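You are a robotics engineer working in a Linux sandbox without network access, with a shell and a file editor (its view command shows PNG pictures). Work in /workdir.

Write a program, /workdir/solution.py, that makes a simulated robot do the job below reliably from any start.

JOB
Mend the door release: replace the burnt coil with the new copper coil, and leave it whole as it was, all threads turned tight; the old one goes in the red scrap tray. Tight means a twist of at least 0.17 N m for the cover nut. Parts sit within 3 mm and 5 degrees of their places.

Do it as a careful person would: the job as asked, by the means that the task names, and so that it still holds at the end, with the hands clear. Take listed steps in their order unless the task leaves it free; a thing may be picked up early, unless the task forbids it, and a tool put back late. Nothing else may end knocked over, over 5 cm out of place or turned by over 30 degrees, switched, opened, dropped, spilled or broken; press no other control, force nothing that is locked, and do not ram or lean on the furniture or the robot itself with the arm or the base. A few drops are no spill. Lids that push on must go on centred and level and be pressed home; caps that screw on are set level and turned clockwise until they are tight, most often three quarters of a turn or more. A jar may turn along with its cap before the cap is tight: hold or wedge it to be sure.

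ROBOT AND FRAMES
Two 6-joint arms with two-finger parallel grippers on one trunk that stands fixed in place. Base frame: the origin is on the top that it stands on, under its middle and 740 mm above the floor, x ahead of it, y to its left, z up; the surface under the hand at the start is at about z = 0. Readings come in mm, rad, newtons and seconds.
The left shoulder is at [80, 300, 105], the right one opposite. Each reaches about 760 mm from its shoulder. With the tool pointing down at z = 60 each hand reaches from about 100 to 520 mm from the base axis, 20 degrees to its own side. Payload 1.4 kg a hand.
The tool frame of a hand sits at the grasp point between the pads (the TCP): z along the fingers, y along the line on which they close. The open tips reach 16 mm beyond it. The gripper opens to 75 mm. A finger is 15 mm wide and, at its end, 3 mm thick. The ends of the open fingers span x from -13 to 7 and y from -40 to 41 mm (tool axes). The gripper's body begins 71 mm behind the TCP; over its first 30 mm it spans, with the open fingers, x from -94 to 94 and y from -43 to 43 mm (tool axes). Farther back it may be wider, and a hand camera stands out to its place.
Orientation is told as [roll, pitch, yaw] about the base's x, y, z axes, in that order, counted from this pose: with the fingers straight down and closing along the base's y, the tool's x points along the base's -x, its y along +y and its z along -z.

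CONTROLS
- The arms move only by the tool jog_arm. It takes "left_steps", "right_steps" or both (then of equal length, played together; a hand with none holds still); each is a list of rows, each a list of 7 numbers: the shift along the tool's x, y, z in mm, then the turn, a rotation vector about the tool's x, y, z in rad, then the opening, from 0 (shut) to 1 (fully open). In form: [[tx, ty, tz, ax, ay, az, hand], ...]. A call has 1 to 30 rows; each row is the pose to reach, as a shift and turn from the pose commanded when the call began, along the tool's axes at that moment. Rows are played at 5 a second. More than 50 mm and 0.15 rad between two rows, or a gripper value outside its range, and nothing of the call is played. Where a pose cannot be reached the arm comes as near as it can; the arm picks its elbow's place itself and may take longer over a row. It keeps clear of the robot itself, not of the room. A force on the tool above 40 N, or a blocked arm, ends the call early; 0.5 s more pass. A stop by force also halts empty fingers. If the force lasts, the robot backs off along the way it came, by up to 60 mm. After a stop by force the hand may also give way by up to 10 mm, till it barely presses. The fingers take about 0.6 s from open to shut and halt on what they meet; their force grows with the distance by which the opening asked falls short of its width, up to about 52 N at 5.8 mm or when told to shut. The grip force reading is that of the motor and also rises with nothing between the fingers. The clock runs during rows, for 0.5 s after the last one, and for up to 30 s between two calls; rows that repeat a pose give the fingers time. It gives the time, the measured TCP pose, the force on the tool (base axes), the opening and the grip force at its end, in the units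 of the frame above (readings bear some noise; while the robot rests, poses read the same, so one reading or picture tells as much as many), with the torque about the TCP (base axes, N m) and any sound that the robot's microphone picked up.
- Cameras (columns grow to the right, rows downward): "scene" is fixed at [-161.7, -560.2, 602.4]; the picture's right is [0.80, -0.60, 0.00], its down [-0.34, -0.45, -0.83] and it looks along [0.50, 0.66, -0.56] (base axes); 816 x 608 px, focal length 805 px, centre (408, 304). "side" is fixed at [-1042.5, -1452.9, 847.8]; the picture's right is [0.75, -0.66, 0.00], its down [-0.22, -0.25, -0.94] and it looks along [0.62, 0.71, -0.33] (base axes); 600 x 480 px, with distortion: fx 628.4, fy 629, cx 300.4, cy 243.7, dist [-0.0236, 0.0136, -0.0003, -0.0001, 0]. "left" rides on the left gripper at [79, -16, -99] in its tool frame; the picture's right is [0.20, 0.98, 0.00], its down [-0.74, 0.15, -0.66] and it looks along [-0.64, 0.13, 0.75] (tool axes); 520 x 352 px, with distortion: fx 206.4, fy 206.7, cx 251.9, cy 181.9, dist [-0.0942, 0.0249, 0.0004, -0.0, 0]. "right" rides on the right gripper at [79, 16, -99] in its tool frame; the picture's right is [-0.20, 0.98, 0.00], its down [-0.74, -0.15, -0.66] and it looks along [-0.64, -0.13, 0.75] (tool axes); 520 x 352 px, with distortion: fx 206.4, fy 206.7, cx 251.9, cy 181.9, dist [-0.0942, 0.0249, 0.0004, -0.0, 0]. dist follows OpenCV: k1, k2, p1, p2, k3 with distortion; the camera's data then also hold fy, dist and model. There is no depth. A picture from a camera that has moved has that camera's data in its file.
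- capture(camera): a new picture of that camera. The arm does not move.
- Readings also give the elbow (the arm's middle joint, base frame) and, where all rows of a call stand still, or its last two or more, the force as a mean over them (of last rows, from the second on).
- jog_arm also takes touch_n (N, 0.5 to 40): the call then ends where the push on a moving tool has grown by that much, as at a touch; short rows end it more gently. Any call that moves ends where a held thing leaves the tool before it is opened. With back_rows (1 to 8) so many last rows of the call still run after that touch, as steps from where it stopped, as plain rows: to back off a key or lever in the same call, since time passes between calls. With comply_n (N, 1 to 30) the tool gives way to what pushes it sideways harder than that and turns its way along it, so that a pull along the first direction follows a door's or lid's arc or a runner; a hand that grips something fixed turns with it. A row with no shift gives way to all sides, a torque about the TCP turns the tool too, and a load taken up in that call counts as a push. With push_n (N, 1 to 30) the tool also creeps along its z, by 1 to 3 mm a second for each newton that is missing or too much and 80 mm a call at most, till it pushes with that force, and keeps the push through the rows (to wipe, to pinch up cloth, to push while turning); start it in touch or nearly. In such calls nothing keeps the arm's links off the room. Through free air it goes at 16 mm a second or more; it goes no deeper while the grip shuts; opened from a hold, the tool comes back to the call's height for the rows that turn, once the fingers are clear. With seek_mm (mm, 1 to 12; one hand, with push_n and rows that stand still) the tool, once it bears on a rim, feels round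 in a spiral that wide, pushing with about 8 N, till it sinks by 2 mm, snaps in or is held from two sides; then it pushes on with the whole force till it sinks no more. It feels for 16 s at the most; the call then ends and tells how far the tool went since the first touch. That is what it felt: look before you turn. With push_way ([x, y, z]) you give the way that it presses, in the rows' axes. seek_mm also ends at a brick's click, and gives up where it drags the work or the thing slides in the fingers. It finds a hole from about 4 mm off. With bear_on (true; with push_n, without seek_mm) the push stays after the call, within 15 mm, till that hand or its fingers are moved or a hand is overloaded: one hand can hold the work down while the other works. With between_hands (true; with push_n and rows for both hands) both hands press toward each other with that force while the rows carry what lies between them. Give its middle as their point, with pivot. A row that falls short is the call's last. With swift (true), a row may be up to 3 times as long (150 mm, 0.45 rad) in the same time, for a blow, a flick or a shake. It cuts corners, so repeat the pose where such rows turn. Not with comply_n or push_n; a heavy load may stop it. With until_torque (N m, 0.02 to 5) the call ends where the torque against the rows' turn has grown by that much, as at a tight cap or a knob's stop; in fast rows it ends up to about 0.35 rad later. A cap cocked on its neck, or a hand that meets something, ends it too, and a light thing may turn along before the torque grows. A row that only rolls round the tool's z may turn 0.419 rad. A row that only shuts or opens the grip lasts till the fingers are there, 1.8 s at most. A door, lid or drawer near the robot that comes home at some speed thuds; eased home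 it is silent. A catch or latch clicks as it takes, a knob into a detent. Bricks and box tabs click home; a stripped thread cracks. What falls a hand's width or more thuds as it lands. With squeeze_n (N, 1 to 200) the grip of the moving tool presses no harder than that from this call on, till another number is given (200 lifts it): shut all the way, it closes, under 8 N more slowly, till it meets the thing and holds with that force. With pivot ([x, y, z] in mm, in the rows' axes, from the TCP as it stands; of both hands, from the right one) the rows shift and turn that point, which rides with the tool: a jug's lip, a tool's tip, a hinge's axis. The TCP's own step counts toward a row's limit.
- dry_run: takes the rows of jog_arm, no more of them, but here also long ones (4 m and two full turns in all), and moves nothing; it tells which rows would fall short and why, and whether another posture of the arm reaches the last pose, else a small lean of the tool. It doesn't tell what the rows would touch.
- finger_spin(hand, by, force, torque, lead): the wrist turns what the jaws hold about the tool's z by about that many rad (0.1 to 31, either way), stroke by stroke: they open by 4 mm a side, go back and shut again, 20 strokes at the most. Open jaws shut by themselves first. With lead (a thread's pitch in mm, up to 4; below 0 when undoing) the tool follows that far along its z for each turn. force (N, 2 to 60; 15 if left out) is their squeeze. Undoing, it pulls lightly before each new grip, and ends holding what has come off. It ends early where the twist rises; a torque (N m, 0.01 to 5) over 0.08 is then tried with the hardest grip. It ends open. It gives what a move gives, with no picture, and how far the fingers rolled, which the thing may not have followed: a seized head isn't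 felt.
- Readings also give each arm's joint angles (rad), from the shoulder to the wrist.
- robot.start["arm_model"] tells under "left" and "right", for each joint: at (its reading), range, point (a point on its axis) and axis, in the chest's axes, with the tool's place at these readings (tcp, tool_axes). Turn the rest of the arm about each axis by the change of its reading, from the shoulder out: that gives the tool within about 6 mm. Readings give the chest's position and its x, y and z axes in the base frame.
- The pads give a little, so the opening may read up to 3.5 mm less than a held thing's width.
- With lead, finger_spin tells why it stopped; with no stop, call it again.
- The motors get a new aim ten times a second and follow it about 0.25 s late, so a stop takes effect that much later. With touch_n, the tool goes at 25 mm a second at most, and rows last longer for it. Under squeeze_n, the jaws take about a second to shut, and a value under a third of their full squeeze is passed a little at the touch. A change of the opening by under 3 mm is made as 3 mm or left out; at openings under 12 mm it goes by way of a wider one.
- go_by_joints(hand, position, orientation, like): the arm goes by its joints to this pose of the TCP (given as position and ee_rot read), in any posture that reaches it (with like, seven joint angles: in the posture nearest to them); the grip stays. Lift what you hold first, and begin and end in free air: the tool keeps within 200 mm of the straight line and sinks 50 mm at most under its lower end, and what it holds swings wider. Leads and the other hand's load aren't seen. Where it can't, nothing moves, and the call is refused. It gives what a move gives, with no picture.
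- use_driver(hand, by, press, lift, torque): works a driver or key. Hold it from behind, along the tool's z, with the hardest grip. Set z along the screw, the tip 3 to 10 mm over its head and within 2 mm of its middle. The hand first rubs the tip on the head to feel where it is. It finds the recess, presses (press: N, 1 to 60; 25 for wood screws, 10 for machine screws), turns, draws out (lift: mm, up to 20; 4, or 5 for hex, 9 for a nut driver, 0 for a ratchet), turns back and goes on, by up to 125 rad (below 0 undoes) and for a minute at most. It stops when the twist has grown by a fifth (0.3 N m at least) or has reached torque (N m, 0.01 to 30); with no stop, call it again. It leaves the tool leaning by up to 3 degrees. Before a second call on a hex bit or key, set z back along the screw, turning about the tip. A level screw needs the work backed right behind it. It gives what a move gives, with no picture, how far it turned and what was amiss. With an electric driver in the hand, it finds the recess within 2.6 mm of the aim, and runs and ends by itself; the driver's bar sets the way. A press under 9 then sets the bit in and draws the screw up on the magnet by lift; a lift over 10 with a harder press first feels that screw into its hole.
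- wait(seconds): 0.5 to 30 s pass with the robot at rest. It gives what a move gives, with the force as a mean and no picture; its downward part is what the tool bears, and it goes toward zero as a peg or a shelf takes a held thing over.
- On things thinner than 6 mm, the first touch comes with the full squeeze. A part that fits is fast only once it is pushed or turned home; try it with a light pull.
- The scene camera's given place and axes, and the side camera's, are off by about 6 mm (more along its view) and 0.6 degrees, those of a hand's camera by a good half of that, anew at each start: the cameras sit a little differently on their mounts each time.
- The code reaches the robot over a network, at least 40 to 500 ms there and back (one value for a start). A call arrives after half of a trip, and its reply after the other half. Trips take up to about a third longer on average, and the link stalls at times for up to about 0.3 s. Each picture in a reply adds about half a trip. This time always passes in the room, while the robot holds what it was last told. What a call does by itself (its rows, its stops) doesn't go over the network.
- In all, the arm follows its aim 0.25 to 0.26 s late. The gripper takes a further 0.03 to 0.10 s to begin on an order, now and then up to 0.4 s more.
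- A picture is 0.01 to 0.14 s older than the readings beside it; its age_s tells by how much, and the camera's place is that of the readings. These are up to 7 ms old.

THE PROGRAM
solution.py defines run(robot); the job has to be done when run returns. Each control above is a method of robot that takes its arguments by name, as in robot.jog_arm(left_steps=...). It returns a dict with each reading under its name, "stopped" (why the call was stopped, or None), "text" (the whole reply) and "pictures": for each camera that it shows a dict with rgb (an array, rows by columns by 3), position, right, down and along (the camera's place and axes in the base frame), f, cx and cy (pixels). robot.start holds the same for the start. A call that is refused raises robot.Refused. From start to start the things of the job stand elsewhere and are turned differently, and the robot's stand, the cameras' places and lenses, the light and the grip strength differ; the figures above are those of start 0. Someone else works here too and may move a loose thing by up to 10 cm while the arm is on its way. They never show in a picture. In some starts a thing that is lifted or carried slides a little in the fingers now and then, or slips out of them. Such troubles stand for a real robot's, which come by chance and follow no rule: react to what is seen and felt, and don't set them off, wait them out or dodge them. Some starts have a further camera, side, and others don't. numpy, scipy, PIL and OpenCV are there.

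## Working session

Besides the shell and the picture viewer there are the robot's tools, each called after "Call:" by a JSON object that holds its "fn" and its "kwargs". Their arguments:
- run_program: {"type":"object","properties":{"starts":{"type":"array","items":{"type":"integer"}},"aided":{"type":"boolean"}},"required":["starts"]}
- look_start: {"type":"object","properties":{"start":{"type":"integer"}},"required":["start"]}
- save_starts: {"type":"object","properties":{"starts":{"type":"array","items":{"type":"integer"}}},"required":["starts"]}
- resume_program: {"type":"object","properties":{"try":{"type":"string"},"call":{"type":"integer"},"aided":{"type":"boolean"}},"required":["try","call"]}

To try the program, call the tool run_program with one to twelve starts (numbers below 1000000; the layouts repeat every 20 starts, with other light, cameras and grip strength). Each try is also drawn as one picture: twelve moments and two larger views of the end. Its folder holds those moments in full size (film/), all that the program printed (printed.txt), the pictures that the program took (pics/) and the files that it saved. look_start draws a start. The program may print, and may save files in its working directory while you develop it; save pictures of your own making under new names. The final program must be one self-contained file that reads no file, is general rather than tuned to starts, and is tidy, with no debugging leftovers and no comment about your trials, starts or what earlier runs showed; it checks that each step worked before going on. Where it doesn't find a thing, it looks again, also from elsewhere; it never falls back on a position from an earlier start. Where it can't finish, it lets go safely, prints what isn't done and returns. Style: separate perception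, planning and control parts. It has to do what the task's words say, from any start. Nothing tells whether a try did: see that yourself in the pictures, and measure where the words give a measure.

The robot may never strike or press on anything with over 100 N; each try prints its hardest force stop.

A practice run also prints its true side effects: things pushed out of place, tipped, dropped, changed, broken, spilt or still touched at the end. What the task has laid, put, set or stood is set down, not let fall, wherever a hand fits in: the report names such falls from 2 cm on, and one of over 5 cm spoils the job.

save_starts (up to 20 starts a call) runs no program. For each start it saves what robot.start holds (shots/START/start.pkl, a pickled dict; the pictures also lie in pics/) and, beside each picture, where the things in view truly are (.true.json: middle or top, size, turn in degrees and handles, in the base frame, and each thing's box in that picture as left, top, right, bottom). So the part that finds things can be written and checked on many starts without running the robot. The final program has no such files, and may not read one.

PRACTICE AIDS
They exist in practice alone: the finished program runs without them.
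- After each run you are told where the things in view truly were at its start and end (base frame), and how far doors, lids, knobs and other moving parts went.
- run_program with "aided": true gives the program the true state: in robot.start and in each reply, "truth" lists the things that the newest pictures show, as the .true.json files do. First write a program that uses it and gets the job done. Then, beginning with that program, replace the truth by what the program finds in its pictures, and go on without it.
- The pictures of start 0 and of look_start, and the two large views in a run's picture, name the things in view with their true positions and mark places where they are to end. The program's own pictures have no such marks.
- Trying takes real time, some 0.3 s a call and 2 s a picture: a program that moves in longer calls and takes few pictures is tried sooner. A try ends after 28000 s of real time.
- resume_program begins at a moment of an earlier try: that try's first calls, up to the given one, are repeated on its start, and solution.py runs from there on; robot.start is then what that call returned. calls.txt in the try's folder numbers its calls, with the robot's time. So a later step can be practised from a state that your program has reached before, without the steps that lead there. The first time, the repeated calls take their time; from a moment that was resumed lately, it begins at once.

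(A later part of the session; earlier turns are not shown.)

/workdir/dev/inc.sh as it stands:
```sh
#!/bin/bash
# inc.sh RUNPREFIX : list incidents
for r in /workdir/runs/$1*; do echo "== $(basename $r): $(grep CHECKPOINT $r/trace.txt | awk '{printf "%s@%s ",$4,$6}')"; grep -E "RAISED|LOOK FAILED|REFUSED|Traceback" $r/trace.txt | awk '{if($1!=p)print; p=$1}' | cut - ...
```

Call:
{"fn": "run_program", "kwargs": {"starts": [42,54,55,56,57,59,60,64,66,69,72,73], "aided": true}}

```text
start 42: the program ran to its end; ended at 1326 s after 504 calls; force stops 0; side effects: none; picture: runs/026_start42/film.png
truly, at the start (base frame, mm): copper coil middle [276.0, 381.0, 22.0], turned 120.0 degrees; release cover middle [235.0, 110.0, 41.0], turned -90.0 degrees; cover nut middle [235.0, 142.0, 70.0], turned -90.0 degrees; cover nut middle [235.0, 78.0, 70.0], turned -90.0 degrees; red scrap tray top [255.0, -165.0, 12.0], turned -90.0 degrees; yellow duster middle [517.0, -322.0, 21.0], its own corners [[602.0, -278.0, 1.0], [563.0, -366.0, 1.0], [567.0, -351.0, 3.0], [461.0, -232.0, 1.0]], 22% lying open; red scrap tray middle [255.0, -165.0, 22.0], turned -90.0 degrees; release leaflet middle [525.0, 67.0, 133.0], turned -88.0 degrees; repair board middle [255.0, 100.0, 8.0], turned -90.0 degrees; orange t-shirt middle [517.0, 533.0, 44.0], its own corners (two of the hem, then the upper outer ends) [[423.0, 525.0, 4.0], [527.0, 552.0, 2.0], [436.0, 404.0, 12.0], [448.0, 592.0, 1.0]], the middle of its top edge [627.0, 501.0, 4.0], 12% lying open; release body middle [235.0, 80.0, 40.0], turned -90.0 degrees
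truly, at the end (base frame, mm): copper coil middle [235.0, 110.0, 34.0], turned 90.0 degrees; release cover middle [235.0, 111.0, 41.0], turned -90.0 degrees; cover nut middle [236.0, 142.0, 70.0], turned -141.0 degrees; cover nut middle [235.0, 78.0, 70.0], turned 107.0 degrees; burnt coil middle [256.0, -161.0, 26.0], turned -180.0 degrees; red scrap tray top [255.0, -165.0, 12.0], turned -90.0 degrees; red scrap tray middle [255.0, -165.0, 22.0], turned -90.0 degrees; repair board middle [255.0, 100.0, 8.0], turned -90.0 degrees; yellow duster middle [517.0, -322.0, 21.0], its own corners [[602.0, -278.0, 1.0], [563.0, -366.0, 1.0], [567.0, -351.0, 3.0], [461.0, -232.0, 1.0]], 22% lying open; release body middle [235.0, 80.0, 40.0], turned -90.0 degrees; orange t-shirt middle [517.0, 533.0, 44.0], its own corners (two of the hem, then the upper outer ends) [[423.0, 525.0, 4.0], [527.0, 552.0, 2.0], [436.0, 404.0, 12.0], [448.0, 592.0, 1.0]], the middle of its top edge [627.0, 501.0, 4.0], 12% lying open; release leaflet middle [525.0, 67.0, 133.0], turned -88.0 degrees
Trying again: the cover nut is not where it was.
OK calls 504 looks 130 t 1325.8 real 1996

start 54: the program ran to its end; ended at 1871 s after 669 calls; force stops 1, the hardest at 40 N; side effects: none; picture: runs/026_start54/film.png
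truly, at the start (base frame, mm): copper coil middle [382.0, 268.0, 22.0], turned 47.0 degrees; release cover middle [335.0, 10.0, 41.0], turned -90.0 degrees; cover nut middle [335.0, 42.0, 70.0], turned -90.0 degrees; cover nut middle [335.0, -22.0, 70.0], turned -90.0 degrees; red scrap tray top [355.0, -265.0, 12.0], turned -90.0 degrees; red scrap tray middle [355.0, -265.0, 22.0], turned -90.0 degrees; yellow duster middle [617.0, -422.0, 21.0], its own corners [[702.0, -378.0, 1.0], [663.0, -466.0, 1.0], [667.0, -451.0, 3.0], [561.0, -332.0, 1.0]], 22% lying open; orange t-shirt middle [617.0, 433.0, 44.0], its own corners (two of the hem, then the upper outer ends) [[523.0, 425.0, 4.0], [627.0, 452.0, 2.0], [536.0, 304.0, 12.0], [548.0, 492.0, 1.0]], the middle of its top edge [727.0, 401.0, 4.0], 12% lying open; release body middle [335.0, -20.0, 40.0], turned -90.0 degrees; repair board middle [355.0, 0.0, 8.0], turned -90.0 degrees; release leaflet middle [633.0, 21.0, 133.0], turned -90.0 degrees
truly, at the end (base frame, mm): copper coil middle [336.0, 10.0, 34.0], turned -90.0 degrees; coil retainer middle [336.0, 10.0, 53.0], turned -90.0 degrees; release cover middle [334.0, 9.0, 41.0], turned -90.0 degrees; cover nut middle [335.0, 42.0, 70.0], turned 51.0 degrees; cover nut middle [335.0, -22.0, 70.0], turned 41.0 degrees; burnt coil middle [353.0, -266.0, 26.0], turned 180.0 degrees; red scrap tray top [354.0, -265.0, 12.0], turned -90.0 degrees; red scrap tray middle [354.0, -265.0, 22.0], turned -90.0 degrees; release body middle [335.0, -20.0, 40.0], turned -90.0 degrees; repair board middle [355.0, 0.0, 8.0], turned -90.0 degrees; yellow duster middle [617.0, -422.0, 21.0], its own corners [[702.0, -378.0, 1.0], [663.0, -466.0, 1.0], [667.0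, -451.0, 3.0], [561.0, -332.0, 1.0]], 22% lying open; orange t-shirt middle [617.0, 433.0, 44.0], its own corners (two of the hem, then the upper outer ends) [[523.0, 425.0, 4.0], [627.0, 452.0, 2.0], [536.0, 304.0, 12.0], [548.0, 492.0, 1.0]], the middle of its top edge [727.0, 401.0, 4.0], 12% lying open
Trying again: stopped in row 11 (right hand): the force on the tool passed its limit at 40 N (the readings are from after the stop); the commanded pose is now the measured one.
Trying again: the cover slipped out of the right hand.
Trying again: the jaws do not have the retainer bar squarely.
Trying again: the burnt coil slipped out of the right hand.
Trying again: the cover slipped out of the right hand.
Trying again: the cover nut slipped out of the left hand.
Trying again: the cover nut slipped out of the right hand.
OK calls 669 looks 192 t 1870.7 real 3177

start 55: the program ran to its end; ended at 1263 s after 432 calls; force stops 0; side effects: none; picture: runs/026_start55/film.png
truly, at the start (base frame, mm): copper coil middle [344.0, 352.0, 22.0], turned 146.0 degrees; release cover middle [285.0, 60.0, 41.0], turned -90.0 degrees; cover nut middle [285.0, 92.0, 70.0], turned -90.0 degrees; cover nut middle [285.0, 28.0, 70.0], turned -90.0 degrees; red scrap tray top [305.0, -215.0, 12.0], turned -90.0 degrees; red scrap tray middle [305.0, -215.0, 22.0], turned -90.0 degrees; yellow duster middle [567.0, -372.0, 21.0], its own corners [[652.0, -328.0, 1.0], [613.0, -416.0, 1.0], [617.0, -401.0, 3.0], [511.0, -282.0, 1.0]], 22% lying open; orange t-shirt middle [567.0, 483.0, 44.0], its own corners (two of the hem, then the upper outer ends) [[473.0, 475.0, 4.0], [577.0, 502.0, 2.0], [486.0, 354.0, 12.0], [498.0, 542.0, 1.0]], the middle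 of its top edge [677.0, 451.0, 4.0], 12% lying open; repair board middle [305.0, 50.0, 8.0], turned -90.0 degrees; release leaflet middle [564.0, 27.0, 133.0], turned -92.0 degrees; release body middle [285.0, 30.0, 40.0], turned -90.0 degrees; brown postal box right back ear middle [404.0, -480.0, -193.0], turned to 0.0 degrees (shut 90.0, open 0.0); brown postal box right lid wing middle [508.0, -470.0, -193.0], turned to 0.0 degrees (shut 90.0, open 0.0)
truly, at the end (base frame, mm): copper coil middle [286.0, 61.0, 34.0], turned 90.0 degrees; coil retainer middle [248.0, 53.0, 13.0], turned -92.0 degrees; release cover middle [273.0, 210.0, 29.0], turned -91.0 degrees; cover nut middle [347.0, 173.0, 16.0], turned 119.0 degrees; cover nut middle [368.0, 33.0, 16.0], turned 67.0 degrees; burnt coil middle [304.0, -215.0, 26.0], turned -179.0 degrees; red scrap tray top [305.0, -215.0, 12.0], turned -90.0 degrees; red scrap tray middle [305.0, -215.0, 22.0], turned -90.0 degrees; repair board middle [305.0, 50.0, 8.0], turned -90.0 degrees; yellow duster middle [567.0, -372.0, 21.0], its own corners [[652.0, -328.0, 1.0], [613.0, -416.0, 1.0], [617.0, -401.0, 3.0], [511.0, -282.0, 1.0]], 22% lying open; release body middle [286.0, 30.0, 40.0], turned -90.0 degrees; orange t-shirt middle [567.0, 483.0, 44.0], its own corners (two of the hem, then the upper outer ends) [[473.0, 475.0, 4.0], [577.0, 502.0, 2.0], [486.0, 354.0, 12.0], [498.0, 542.0, 1.0]], the middle of its top edge [677.0, 451.0, 4.0], 12% lying open; brown postal box right back ear middle [404.0, -480.0, -193.0], turned to 0.0 degrees (shut 90.0, open 0.0); release leaflet middle [564.0, 27.0, 133.0], turned -92.0 degrees; brown postal box right lid wing middle [508.0, -470.0, -193.0], turned to 0.0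 degrees (shut 90.0, open 0.0)
truly, parts that move: brown postal box right back ear turns from 90 (shut) to 0 (open) degrees: 0 at the start, 0 to 0 on the way, 0 at the end; brown postal box right lid wing turns from 90 (shut) to 0 (open) degrees: 0 at the start, 0 to 0 on the way, 0 at the end
Trying again: the cover nut slipped out of the left hand.
Trying again: the cover slipped out of the left hand.
Trying again: the retainer bar slipped out of the left hand.
Trying again: the burnt coil slipped out of the right hand.
Trying again: the new coil slipped out of the left hand.
Trying again: the retainer bar slipped out of the left hand.
Trying again: the left hand does not settle at the retainer bar.
Trying again: the right hand does not settle at the retainer bar.
Trying again: the right hand does not settle at the retainer bar.
Trying again: the left hand does not settle at the retainer bar.
Trying again: the left hand does not settle at the retainer bar.
Trying again: the right hand does not settle at the retainer bar.
Trying again: the right hand does not settle at the retainer bar.
Trying again: the left hand does not settle at the retainer bar.
Trying again: the left hand does not settle at the retainer bar.
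STOPPED at step 10 fit the retainer bar it went wrong too often
FAILED calls 432 looks 132 t 1262.7 real 2047

start 56: the program ran to its end; ended at 2042 s after 594 calls; force stops 0; side effects: none; picture: runs/026_start56/film.png
truly, at the start (base frame, mm): copper coil middle [445.0, 121.0, 22.0], turned -168.0 degrees; release cover middle [335.0, 10.0, 41.0], turned -90.0 degrees; cover nut middle [335.0, 42.0, 70.0], turned -90.0 degrees; cover nut middle [335.0, -22.0, 70.0], turned -90.0 degrees; red scrap tray top [355.0, -265.0, 12.0], turned -90.0 degrees; red scrap tray middle [355.0, -265.0, 22.0], turned -90.0 degrees; yellow duster middle [617.0, -422.0, 21.0], its own corners [[702.0, -378.0, 1.0], [663.0, -466.0, 1.0], [667.0, -451.0, 3.0], [561.0, -332.0, 1.0]], 22% lying open; orange t-shirt middle [617.0, 433.0, 44.0], its own corners (two of the hem, then the upper outer ends) [[523.0, 425.0, 4.0], [627.0, 452.0, 2.0], [536.0, 304.0, 12.0], [548.0, 492.0, 1.0]], the middle of its top edge [727.0, 401.0, 4.0], 12% lying open; release body middle [335.0, -20.0, 40.0], turned -90.0 degrees; repair board middle [355.0, 0.0, 8.0], turned -90.0 degrees; release leaflet middle [618.0, -12.0, 133.0], turned -94.0 degrees
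truly, at the end (base frame, mm): copper coil middle [336.0, 10.0, 34.0], turned 90.0 degrees; coil retainer middle [335.0, 9.0, 53.0], turned -89.0 degrees; release cover middle [433.0, -43.0, 29.0], turned -90.0 degrees; cover nut middle [313.0, 149.0, 16.0], turned 65.0 degrees; cover nut middle [256.0, -21.0, 16.0], turned 97.0 degrees; burnt coil middle [355.0, -265.0, 26.0], turned -179.0 degrees; red scrap tray top [355.0, -265.0, 12.0], turned -90.0 degrees; red scrap tray middle [355.0, -265.0, 22.0], turned -90.0 degrees; release body middle [335.0, -20.0, 40.0], turned -90.0 degrees; repair board middle [355.0, 0.0, 8.0], turned -90.0 degrees; yellow duster middle [617.0, -422.0, 21.0], its own corners [[702.0, -378.0, 1.0], [663.0, -466.0, 1.0], [667.0, -451.0, 3.0], [561.0, -332.0, 1.0]], 22% lying open; orange t-shirt middle [617.0, 433.0, 44.0], its own corners (two of the hem, then the upper outer ends) [[523.0, 425.0, 4.0], [627.0, 452.0, 2.0], [536.0, 304.0, 12.0], [548.0, 492.0, 1.0]], the middle of its top edge [727.0, 401.0, 4.0], 12% lying open
Trying again: the cover nut slipped out of the left hand.
Trying again: the cover nut is not where it was.
Trying again: the cover nut is not where it was.
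Trying again: the cover nut is not where it was.
Trying again: the cover slipped out of the right hand.
Trying again: the jaws do not have the retainer bar squarely.
Trying again: the jaws do not have the retainer bar squarely.
Trying again: the retainer bar slipped out of the left hand.
Trying again: the right hand does not settle at the cover.
Trying again: the cover is not where it was.
Trying again: the cover slipped out of the right hand.
Trying again: the cover is not where it was.
Trying again: the cover has slid in the fingers.
Trying again: the right hand does not settle at the cover.
Trying again: the right hand does not settle at the cover.
Trying again: the right hand does not settle at the cover.
Trying again: the right hand does not settle at the cover.
Trying again: the right hand does not settle at the cover.
STOPPED at step 11 fit the cover it went wrong too often
FAILED calls 594 looks 203 t 2041.9 real 3425

start 57: the program ran to its end; ended at 1586 s after 649 calls; force stops 0; side effects: none; picture: runs/026_start57/film.png
truly, at the start (base frame, mm): copper coil middle [377.0, 386.0, 22.0], turned 54.0 degrees; release cover middle [335.0, 60.0, 41.0], turned -90.0 degrees; cover nut middle [335.0, 92.0, 70.0], turned -90.0 degrees; cover nut middle [335.0, 28.0, 70.0], turned -90.0 degrees; red scrap tray top [355.0, -215.0, 12.0], turned -90.0 degrees; red scrap tray middle [355.0, -215.0, 22.0], turned -90.0 degrees; yellow duster middle [617.0, -372.0, 21.0], its own corners [[702.0, -328.0, 1.0], [663.0, -416.0, 1.0], [667.0, -401.0, 3.0], [561.0, -282.0, 1.0]], 22% lying open; repair board middle [355.0, 50.0, 8.0], turned -90.0 degrees; orange t-shirt middle [617.0, 483.0, 44.0], its own corners (two of the hem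, then the upper outer ends) [[523.0, 475.0, 4.0], [627.0, 502.0, 2.0], [536.0, 354.0, 12.0], [548.0, 542.0, 1.0]], the middle of its top edge [727.0, 451.0, 4.0], 12% lying open; release leaflet middle [625.0, 82.0, 133.0], turned -92.0 degrees; release body middle [335.0, 30.0, 40.0], turned -90.0 degrees
truly, at the end (base frame, mm): copper coil middle [335.0, 61.0, 34.0], turned -90.0 degrees; coil retainer middle [336.0, 61.0, 53.0], turned -90.0 degrees; release cover middle [335.0, 60.0, 41.0], turned -90.0 degrees; cover nut middle [335.0, 93.0, 70.0], turned 37.0 degrees; cover nut middle [255.0, 22.0, 18.0], turned -17.0 degrees; burnt coil middle [355.0, -216.0, 26.0], turned 180.0 degrees; red scrap tray top [355.0, -215.0, 12.0], turned -90.0 degrees; red scrap tray middle [355.0, -215.0, 22.0], turned -90.0 degrees; repair board middle [355.0, 50.0, 8.0], turned -90.0 degrees; release body middle [335.0, 31.0, 40.0], turned -90.0 degrees; yellow duster middle [617.0, -372.0, 21.0], its own corners [[702.0, -328.0, 1.0], [663.0, -416.0, 1.0], [667.0, -401.0, 3.0], [561.0, -282.0, 1.0]], 22% lying open; orange t-shirt middle [617.0, 483.0, 44.0], its own corners (two of the hem, then the upper outer ends) [[523.0, 475.0, 4.0], [627.0, 502.0, 2.0], [536.0, 354.0, 12.0], [548.0, 542.0, 1.0]], the middle of its top edge [727.0, 451.0, 4.0], 12% lying open; release leaflet middle [625.0, 82.0, 133.0], turned -92.0 degrees
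Trying again: the new coil is not where it was.
Trying again: the cover has slid in the fingers.
Trying again: the cover slipped out of the left hand.
Trying again: the cover nut slipped out of the left hand.
Trying again: the cover nut is not where it was.
Trying again: the cover nut is not where it was.
Trying again: the cover nut is not where it was.
Trying again: the cover nut is not where it was.
Trying again: the cover nut does not go in.
Trying again: the nut has not caught its thread.
Trying again: the cover nut is not where it was.
Trying again: the cover nut is not where it was.
Trying again: the cover nut is not where it was.
STOPPED at step 13 screw a cover nut on tight it went wrong too often
FAILED calls 649 looks 213 t 1586.0 real 2617

start 59: the program ran to its end; ended at 1799 s after 659 calls; force stops 0; side effects: none; picture: runs/026_start59/film.png
truly, at the start (base frame, mm): copper coil middle [327.0, 312.0, 22.0], turned -102.0 degrees; release cover middle [335.0, 10.0, 41.0], turned -90.0 degrees; cover nut middle [335.0, 42.0, 70.0], turned -90.0 degrees; cover nut middle [335.0, -22.0, 70.0], turned -90.0 degrees; red scrap tray top [355.0, -265.0, 12.0], turned -90.0 degrees; red scrap tray middle [355.0, -265.0, 22.0], turned -90.0 degrees; orange t-shirt middle [617.0, 433.0, 44.0], its own corners (two of the hem, then the upper outer ends) [[523.0, 425.0, 4.0], [627.0, 452.0, 2.0], [536.0, 304.0, 12.0], [548.0, 492.0, 1.0]], the middle of its top edge [727.0, 401.0, 4.0], 12% lying open; yellow duster middle [617.0, -422.0, 21.0], its own corners [[702.0, -378.0, 1.0], [663.0, -466.0, 1.0], [667.0, -451.0, 3.0], [561.0, -332.0, 1.0]], 22% lying open; release body middle [335.0, -20.0, 40.0], turned -90.0 degrees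; repair board middle [355.0, 0.0, 8.0], turned -90.0 degrees; release leaflet middle [622.0, -23.0, 133.0], turned -88.0 degrees
truly, at the end (base frame, mm): copper coil middle [335.0, 10.0, 34.0], turned 90.0 degrees; release cover middle [334.0, 11.0, 41.0], turned -90.0 degrees; cover nut middle [335.0, 42.0, 70.0], turned -29.0 degrees; cover nut middle [335.0, -22.0, 70.0], turned -70.0 degrees; burnt coil middle [354.0, -268.0, 26.0], turned -1.0 degrees; red scrap tray top [355.0, -265.0, 12.0], turned -90.0 degrees; red scrap tray middle [355.0, -265.0, 22.0], turned -90.0 degrees; release body middle [335.0, -20.0, 40.0], turned -90.0 degrees; repair board middle [355.0, 0.0, 8.0], turned -90.0 degrees; yellow duster middle [617.0, -422.0, 21.0], its own corners [[702.0, -378.0, 1.0], [663.0, -466.0, 1.0], [667.0, -451.0, 3.0], [561.0, -332.0, 1.0]], 22% lying open; orange t-shirt middle [617.0, 433.0, 44.0], its own corners (two of the hem, then the upper outer ends) [[523.0, 425.0, 4.0], [627.0, 452.0, 2.0], [536.0, 304.0, 12.0], [548.0, 492.0, 1.0]], the middle of its top edge [727.0, 401.0, 4.0], 12% lying open
Trying again: the retainer bar slipped out of the right hand.
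Trying again: the cover nut is not where it was.
Trying again: the burnt coil slipped out of the right hand.
Trying again: the cover nut slipped out of the left hand.
Trying again: the cover nut is not where it was.
OK calls 659 looks 188 t 1799.3 real 3079

start 60: the program ran to its end; ended at 2212 s after 840 calls; force stops 0; side effects: none; picture: runs/026_start60/film.png
truly, at the start (base frame, mm): copper coil middle [308.0, 304.0, 22.0], turned 171.0 degrees; release cover middle [335.0, 10.0, 41.0], turned -90.0 degrees; cover nut middle [335.0, 42.0, 70.0], turned -90.0 degrees; cover nut middle [335.0, -22.0, 70.0], turned -90.0 degrees; red scrap tray top [355.0, -265.0, 12.0], turned -90.0 degrees; red scrap tray middle [355.0, -265.0, 22.0], turned -90.0 degrees; orange t-shirt middle [617.0, 433.0, 44.0], its own corners (two of the hem, then the upper outer ends) [[523.0, 425.0, 4.0], [627.0, 452.0, 2.0], [536.0, 304.0, 12.0], [548.0, 492.0, 1.0]], the middle of its top edge [727.0, 401.0, 4.0], 12% lying open; yellow duster middle [617.0, -422.0, 21.0], its own corners [[702.0, -378.0, 1.0], [663.0, -466.0, 1.0], [667.0, -451.0, 3.0], [561.0, -332.0, 1.0]], 22% lying open; release body middle [335.0, -20.0, 40.0], turned -90.0 degrees; repair board middle [355.0, 0.0, 8.0], turned -90.0 degrees; release leaflet middle [635.0, 37.0, 133.0], turned -90.0 degrees
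truly, at the end (base frame, mm): copper coil middle [335.0, 11.0, 34.0], turned 90.0 degrees; release cover middle [335.0, 11.0, 41.0], turned -90.0 degrees; cover nut middle [336.0, 42.0, 70.0], turned -96.0 degrees; cover nut middle [335.0, -22.0, 70.0], turned 11.0 degrees; burnt coil middle [356.0, -266.0, 26.0], turned 0.0 degrees; red scrap tray top [355.0, -265.0, 12.0], turned -90.0 degrees; red scrap tray middle [355.0, -265.0, 22.0], turned -90.0 degrees; release body middle [335.0, -20.0, 40.0], turned -90.0 degrees; repair board middle [355.0, 0.0, 8.0], turned -90.0 degrees; orange t-shirt middle [617.0, 433.0, 44.0], its own corners (two of the hem, then the upper outer ends) [[523.0, 425.0, 4.0], [627.0, 452.0, 2.0], [536.0, 304.0, 12.0], [548.0, 492.0, 1.0]], the middle of its top edge [727.0, 401.0, 4.0], 12% lying open; yellow duster middle [617.0, -422.0, 21.0], its own corners [[702.0, -378.0, 1.0], [663.0, -466.0, 1.0], [667.0, -451.0, 3.0], [561.0, -332.0, 1.0]], 22% lying open
Trying again: the cover slipped out of the left hand.
Trying again: the burnt coil slipped out of the right hand.
Trying again: the burnt coil slipped out of the right hand.
Trying again: the new coil slipped out of the left hand.
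Trying again: the retainer bar slipped out of the left hand.
Trying again: the left hand does not settle at the retainer bar.
Trying again: the left hand does not settle at the retainer bar.
Trying again: the cover slipped out of the left hand.
Trying again: the cover nut slipped out of the left hand.
OK calls 840 looks 273 t 2211.7 real 3641

start 64: the program ran to its end; ended at 1760 s after 686 calls; force stops 0; side effects: none; picture: runs/026_start64/film.png
truly, at the start (base frame, mm): copper coil middle [402.0, 213.0, 22.0], turned 16.0 degrees; release cover middle [285.0, 60.0, 41.0], turned -90.0 degrees; cover nut middle [285.0, 92.0, 70.0], turned -90.0 degrees; cover nut middle [285.0, 28.0, 70.0], turned -90.0 degrees; red scrap tray top [305.0, -215.0, 12.0], turned -90.0 degrees; red scrap tray middle [305.0, -215.0, 22.0], turned -90.0 degrees; yellow duster middle [567.0, -372.0, 21.0], its own corners [[652.0, -328.0, 1.0], [613.0, -416.0, 1.0], [617.0, -401.0, 3.0], [511.0, -282.0, 1.0]], 22% lying open; release leaflet middle [560.0, 101.0, 133.0], turned -89.0 degrees; orange t-shirt middle [567.0, 483.0, 44.0], its own corners (two of the hem, then the upper outer ends) [[473.0, 475.0, 4.0], [577.0, 502.0, 2.0], [486.0, 354.0, 12.0], [498.0, 542.0, 1.0]], the middle of its top edge [677.0, 451.0, 4.0], 12% lying open; repair board middle [305.0, 50.0, 8.0], turned -90.0 degrees; release body middle [285.0, 30.0, 40.0], turned -90.0 degrees
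truly, at the end (base frame, mm): copper coil middle [285.0, 61.0, 34.0], turned -91.0 degrees; release cover middle [285.0, 60.0, 41.0], turned -91.0 degrees; cover nut middle [285.0, 93.0, 70.0], turned 74.0 degrees; cover nut middle [285.0, 29.0, 70.0], turned -6.0 degrees; burnt coil middle [305.0, -216.0, 26.0], turned -179.0 degrees; red scrap tray top [305.0, -215.0, 12.0], turned -90.0 degrees; red scrap tray middle [305.0, -215.0, 22.0], turned -90.0 degrees; repair board middle [305.0, 50.0, 8.0], turned -90.0 degrees; yellow duster middle [567.0, -372.0, 21.0], its own corners [[652.0, -328.0, 1.0], [613.0, -416.0, 1.0], [617.0, -401.0, 3.0], [511.0, -282.0, 1.0]], 22% lying open; release body middle [285.0, 31.0, 40.0], turned -90.0 degrees; orange t-shirt middle [567.0, 483.0, 44.0], its own corners (two of the hem, then the upper outer ends) [[473.0, 475.0, 4.0], [577.0, 502.0, 2.0], [486.0, 354.0, 12.0], [498.0, 542.0, 1.0]], the middle of its top edge [677.0, 451.0, 4.0], 12% lying open; release leaflet middle [560.0, 101.0, 133.0], turned -89.0 degrees
Trying again: the cover nut slipped out of the left hand.
Trying again: the retainer bar slipped out of the left hand.
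Trying again: the left hand does not settle at the retainer bar.
Trying again: the right hand does not settle at the retainer bar.
Trying again: the right hand does not settle at the retainer bar.
Trying again: the left hand does not settle at the retainer bar.
Trying again: the left hand does not settle at the retainer bar.
Trying again: the burnt coil slipped out of the right hand.
Trying again: the retainer bar slipped out of the left hand.
Trying again: the cover nut slipped out of the left hand.
OK calls 686 looks 200 t 1760.1 real 2753

start 66: the program ran to its end; ended at 1570 s after 504 calls; force stops 0; side effects: none; picture: runs/026_start66/film.png
truly, at the start (base frame, mm): copper coil middle [288.0, 269.0, 22.0], turned -109.0 degrees; release cover middle [335.0, 10.0, 41.0], turned -90.0 degrees; cover nut middle [335.0, 42.0, 70.0], turned -90.0 degrees; cover nut middle [335.0, -22.0, 70.0], turned -90.0 degrees; red scrap tray top [355.0, -265.0, 12.0], turned -90.0 degrees; red scrap tray middle [355.0, -265.0, 22.0], turned -90.0 degrees; yellow duster middle [617.0, -422.0, 21.0], its own corners [[702.0, -378.0, 1.0], [663.0, -466.0, 1.0], [667.0, -451.0, 3.0], [561.0, -332.0, 1.0]], 22% lying open; orange t-shirt middle [617.0, 433.0, 44.0], its own corners (two of the hem, then the upper outer ends) [[523.0, 425.0, 4.0], [627.0, 452.0, 2.0], [536.0, 304.0, 12.0], [548.0, 492.0, 1.0]], the middle of its top edge [727.0, 401.0, 4.0], 12% lying open; release body middle [335.0, -20.0, 40.0], turned -90.0 degrees; repair board middle [355.0, 0.0, 8.0], turned -90.0 degrees; release leaflet middle [621.0, 20.0, 133.0], turned -94.0 degrees
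truly, at the end (base frame, mm): copper coil middle [335.0, 10.0, 34.0], turned 89.0 degrees; coil retainer middle [334.0, 11.0, 53.0], turned -90.0 degrees; release cover middle [431.0, 78.0, 29.0], turned -90.0 degrees; cover nut middle [256.0, 90.0, 16.0], turned 92.0 degrees; cover nut middle [257.0, -20.0, 16.0], turned 63.0 degrees; burnt coil middle [355.0, -266.0, 26.0], turned 180.0 degrees; red scrap tray top [355.0, -265.0, 12.0], turned -90.0 degrees; red scrap tray middle [355.0, -265.0, 22.0], turned -90.0 degrees; release body middle [335.0, -20.0, 40.0], turned -90.0 degrees; repair board middle [355.0, 0.0, 8.0], turned -90.0 degrees; yellow duster middle [617.0, -422.0, 21.0], its own corners [[702.0, -378.0, 1.0], [663.0, -466.0, 1.0], [667.0, -451.0, 3.0], [561.0, -332.0, 1.0]], 22% lying open; orange t-shirt middle [617.0, 433.0, 44.0], its own corners (two of the hem, then the upper outer ends) [[523.0, 425.0, 4.0], [627.0, 452.0, 2.0], [536.0, 304.0, 12.0], [548.0, 492.0, 1.0]], the middle of its top edge [727.0, 401.0, 4.0], 12% lying open
Trying again: the cover slipped out of the right hand.
Trying again: the retainer bar slipped out of the right hand.
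Trying again: the burnt coil slipped out of the right hand.
Trying again: the cover is not where it was.
Trying again: the cover slipped out of the right hand.
Trying again: the cover is not where it was.
Trying again: the cover nut is not where it was.
Trying again: the cover is not where it was.
Trying again: the cover is not where it was.
Trying again: the left hand does not settle at the cover.
Trying again: the cover is not where it was.
Trying again: the cover is not where it was.
Trying again: the left hand does not settle at the cover.
STOPPED at step 11 fit the cover it went wrong too often
FAILED calls 504 looks 165 t 1570.1 real 2821

start 69: the program ran to its end; ended at 1664 s after 648 calls; force stops 0; side effects: none; picture: runs/026_start69/film.png
truly, at the start (base frame, mm): copper coil middle [443.0, 231.0, 22.0], turned -23.0 degrees; release cover middle [335.0, -40.0, 41.0], turned -90.0 degrees; cover nut middle [335.0, -8.0, 70.0], turned -90.0 degrees; cover nut middle [335.0, -72.0, 70.0], turned -90.0 degrees; red scrap tray top [355.0, -315.0, 12.0], turned -90.0 degrees; red scrap tray middle [355.0, -315.0, 22.0], turned -90.0 degrees; release body middle [335.0, -70.0, 40.0], turned -90.0 degrees; orange t-shirt middle [617.0, 383.0, 44.0], its own corners (two of the hem, then the upper outer ends) [[523.0, 375.0, 4.0], [627.0, 402.0, 2.0], [536.0, 254.0, 12.0], [548.0, 442.0, 1.0]], the middle of its top edge [727.0, 351.0, 4.0], 12% lying open; repair board middle [355.0, -50.0, 8.0], turned -90.0 degrees; yellow duster middle [617.0, -472.0, 21.0], its own corners [[702.0, -428.0, 1.0], [663.0, -516.0, 1.0], [667.0, -501.0, 3.0], [561.0, -382.0, 1.0]], 22% lying open; release leaflet middle [620.0, -62.0, 133.0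], turned -92.0 degrees
truly, at the end (base frame, mm): copper coil middle [335.0, -40.0, 34.0], turned -90.0 degrees; release cover middle [336.0, -41.0, 41.0], turned -90.0 degrees; cover nut middle [335.0, -8.0, 70.0], turned -24.0 degrees; cover nut middle [335.0, -72.0, 70.0], turned -36.0 degrees; burnt coil middle [355.0, -315.0, 26.0], turned -179.0 degrees; red scrap tray top [355.0, -315.0, 12.0], turned -90.0 degrees; red scrap tray middle [355.0, -315.0, 22.0], turned -90.0 degrees; release body middle [335.0, -70.0, 40.0], turned -90.0 degrees; repair board middle [355.0, -50.0, 8.0], turned -90.0 degrees; orange t-shirt middle [617.0, 383.0, 44.0], its own corners (two of the hem, then the upper outer ends) [[523.0, 375.0, 4.0], [627.0, 402.0, 2.0], [536.0, 254.0, 12.0], [548.0, 442.0, 1.0]], the middle of its top edge [727.0, 351.0, 4.0], 12% lying open; yellow duster middle [617.0, -472.0, 21.0], its own corners [[702.0, -428.0, 1.0], [663.0, -516.0, 1.0], [667.0, -501.0, 3.0], [561.0, -382.0, 1.0]], 22% lying open; release leaflet middle [620.0, -62.0, 133.0], turned -92.0 degrees
Trying again: the cover nut slipped out of the right hand.
Trying again: the cover nut slipped out of the right hand.
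Trying again: the cover slipped out of the right hand.
Trying again: the retainer bar slipped out of the right hand.
OK calls 648 looks 181 t 1664.1 real 2721

start 72: the program ran to its end; ended at 1638 s after 593 calls; force stops 0; side effects: none; picture: runs/026_start72/film.png
truly, at the start (base frame, mm): copper coil middle [258.0, 182.0, 22.0], turned -66.0 degrees; release cover middle [235.0, -90.0, 41.0], turned -90.0 degrees; cover nut middle [235.0, -58.0, 70.0], turned -90.0 degrees; cover nut middle [235.0, -122.0, 70.0], turned -90.0 degrees; red scrap tray top [255.0, -365.0, 12.0], turned -90.0 degrees; orange t-shirt middle [516.0, 333.0, 43.0], its own corners (two of the hem, then the upper outer ends) [[423.0, 325.0, 3.0], [527.0, 352.0, 2.0], [437.0, 204.0, 12.0], [448.0, 392.0, 1.0]], the middle of its top edge [627.0, 301.0, 4.0], 12% lying open; red scrap tray middle [255.0, -365.0, 22.0], turned -90.0 degrees; release leaflet middle [523.0, -86.0, 133.0], turned -89.0 degrees; release body middle [235.0, -120.0, 40.0], turned -90.0 degrees; repair board middle [255.0, -100.0, 8.0], turned -90.0 degrees; yellow duster middle [517.0, -522.0, 21.0], its own corners [[602.0, -478.0, 1.0], [563.0, -566.0, 1.0], [567.0, -551.0, 3.0], [461.0, -432.0, 1.0]], 22% lying open; green terminal plug middle [395.0, 400.0, -175.0], turned -90.0 degrees; blue terminal plug middle [455.0, 400.0, -175.0], turned -90.0 degrees; lock relay middle [545.0, 400.0, -171.0], turned -90.0 degrees; controller kit board middle [470.0, 55.0, -186.0], turned -90.0 degrees
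truly, at the end (base frame, mm): copper coil middle [234.0, -90.0, 34.0], turned -91.0 degrees; release cover middle [233.0, -91.0, 41.0], turned -90.0 degrees; cover nut middle [145.0, -60.0, 18.0], turned 5.0 degrees; cover nut middle [155.0, -119.0, 16.0], turned 122.0 degrees; burnt coil middle [253.0, -366.0, 26.0], turned -180.0 degrees; red scrap tray top [255.0, -365.0, 12.0], turned -90.0 degrees; red scrap tray middle [255.0, -365.0, 22.0], turned -90.0 degrees; release body middle [235.0, -120.0, 40.0], turned -90.0 degrees; orange t-shirt middle [516.0, 333.0, 43.0], its own corners (two of the hem, then the upper outer ends) [[423.0, 325.0, 3.0], [527.0, 352.0, 2.0], [437.0, 204.0, 12.0], [448.0, 392.0, 1.0]], the middle of its top edge [627.0, 301.0, 4.0], 12% lying open; repair board middle [255.0, -100.0, 8.0], turned -90.0 degrees; yellow duster middle [517.0, -522.0, 21.0], its own corners [[602.0, -478.0, 1.0], [563.0, -566.0, 1.0], [567.0, -551.0, 3.0], [461.0, -432.0, 1.0]], 22% lying open; green terminal plug middle [395.0, 400.0, -175.0], turned -90.0 degrees; release leaflet middle [523.0, -86.0, 133.0], turned -89.0 degrees; blue terminal plug middle [455.0, 400.0, -175.0], turned -90.0 degrees; lock relay middle [545.0, 400.0, -171.0], turned -90.0 degrees
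Trying again: the cover has slid in the fingers.
Trying again: the cover slipped out of the right hand.
Trying again: the cover nut slipped out of the right hand.
Trying again: the cover nut is not where it was.
Trying again: the nut has not caught its thread.
Trying again: the cover nut does not go in.
Trying again: the cover nut does not go in.
Trying again: the cover nut is not where it was.
Trying again: the cover nut is not where it was.
Trying again: the cover nut is not where it was.
Trying again: the cover nut is not where it was.
Trying again: the cover nut is not where it was.
STOPPED at step 12 screw a cover nut on tight it went wrong too often
FAILED calls 593 looks 209 t 1638.1 real 2627

start 73: the program ran to its end; ended at 1799 s after 432 calls; force stops 0; side effects: none; picture: runs/026_start73/film.png
truly, at the start (base frame, mm): copper coil middle [452.0, -12.0, 22.0], turned 99.0 degrees; release cover middle [335.0, -90.0, 41.0], turned -90.0 degrees; cover nut middle [335.0, -58.0, 70.0], turned -90.0 degrees; cover nut middle [335.0, -122.0, 70.0], turned -90.0 degrees; red scrap tray top [355.0, -365.0, 12.0], turned -90.0 degrees; red scrap tray middle [355.0, -365.0, 22.0], turned -90.0 degrees; release body middle [335.0, -120.0, 40.0], turned -90.0 degrees; repair board middle [355.0, -100.0, 8.0], turned -90.0 degrees; orange t-shirt middle [617.0, 333.0, 44.0], its own corners (two of the hem, then the upper outer ends) [[523.0, 325.0, 4.0], [627.0, 352.0, 2.0], [536.0, 204.0, 12.0], [548.0, 392.0, 1.0]], the middle of its top edge [727.0, 301.0, 4.0], 12% lying open; release leaflet middle [629.0, -100.0, 133.0], turned -90.0 degrees; yellow duster middle [617.0, -522.0, 21.0], its own corners [[702.0, -478.0,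 1.0], [663.0, -566.0, 1.0], [667.0, -551.0, 3.0], [561.0, -432.0, 1.0]], 22% lying open
truly, at the end (base frame, mm): copper coil middle [334.0, -90.0, 34.0], turned -89.0 degrees; coil retainer middle [335.0, -90.0, 53.0], turned -90.0 degrees; release cover middle [462.0, -121.0, 29.0], turned -90.0 degrees; cover nut middle [299.0, 12.0, 16.0], turned 41.0 degrees; cover nut middle [255.0, -120.0, 16.0], turned 65.0 degrees; burnt coil middle [355.0, -364.0, 26.0], turned -179.0 degrees; red scrap tray top [356.0, -365.0, 12.0], turned -90.0 degrees; red scrap tray middle [356.0, -365.0, 22.0], turned -90.0 degrees; release body middle [335.0, -120.0, 40.0], turned -90.0 degrees; repair board middle [355.0, -100.0, 8.0], turned -90.0 degrees; orange t-shirt middle [617.0, 333.0, 44.0], its own corners (two of the hem, then the upper outer ends) [[523.0, 325.0, 4.0], [627.0, 352.0, 2.0], [536.0, 204.0, 12.0], [548.0, 392.0, 1.0]], the middle of its top edge [727.0, 301.0, 4.0], 12% lying open; yellow duster middle [617.0, -522.0, 21.0], its own corners [[702.0, -478.0, 1.0], [663.0, -566.0, 1.0], [667.0, -551.0, 3.0], [561.0, -432.0, 1.0]], 22% lying open; release leaflet middle [629.0, -100.0, 133.0], turned -90.0 degrees
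Trying again: the cover slipped out of the right hand.
Trying again: the burnt coil slipped out of the right hand.
Trying again: the cover is not where it was.
Trying again: the cover is not where it was.
Trying again: the cover is not where it was.
Trying again: the cover is not where it was.
Trying again: the jaws do not have the cover squarely.
Trying again: the cover is not where it was.
Trying again: the cover is not where it was.
Trying again: the cover is not where it was.
Trying again: the cover is not where it was.
Trying again: the cover is not where it was.
STOPPED at step 11 fit the cover it went wrong too often
FAILED calls 432 looks 139 t 1799.2 real 3461
```

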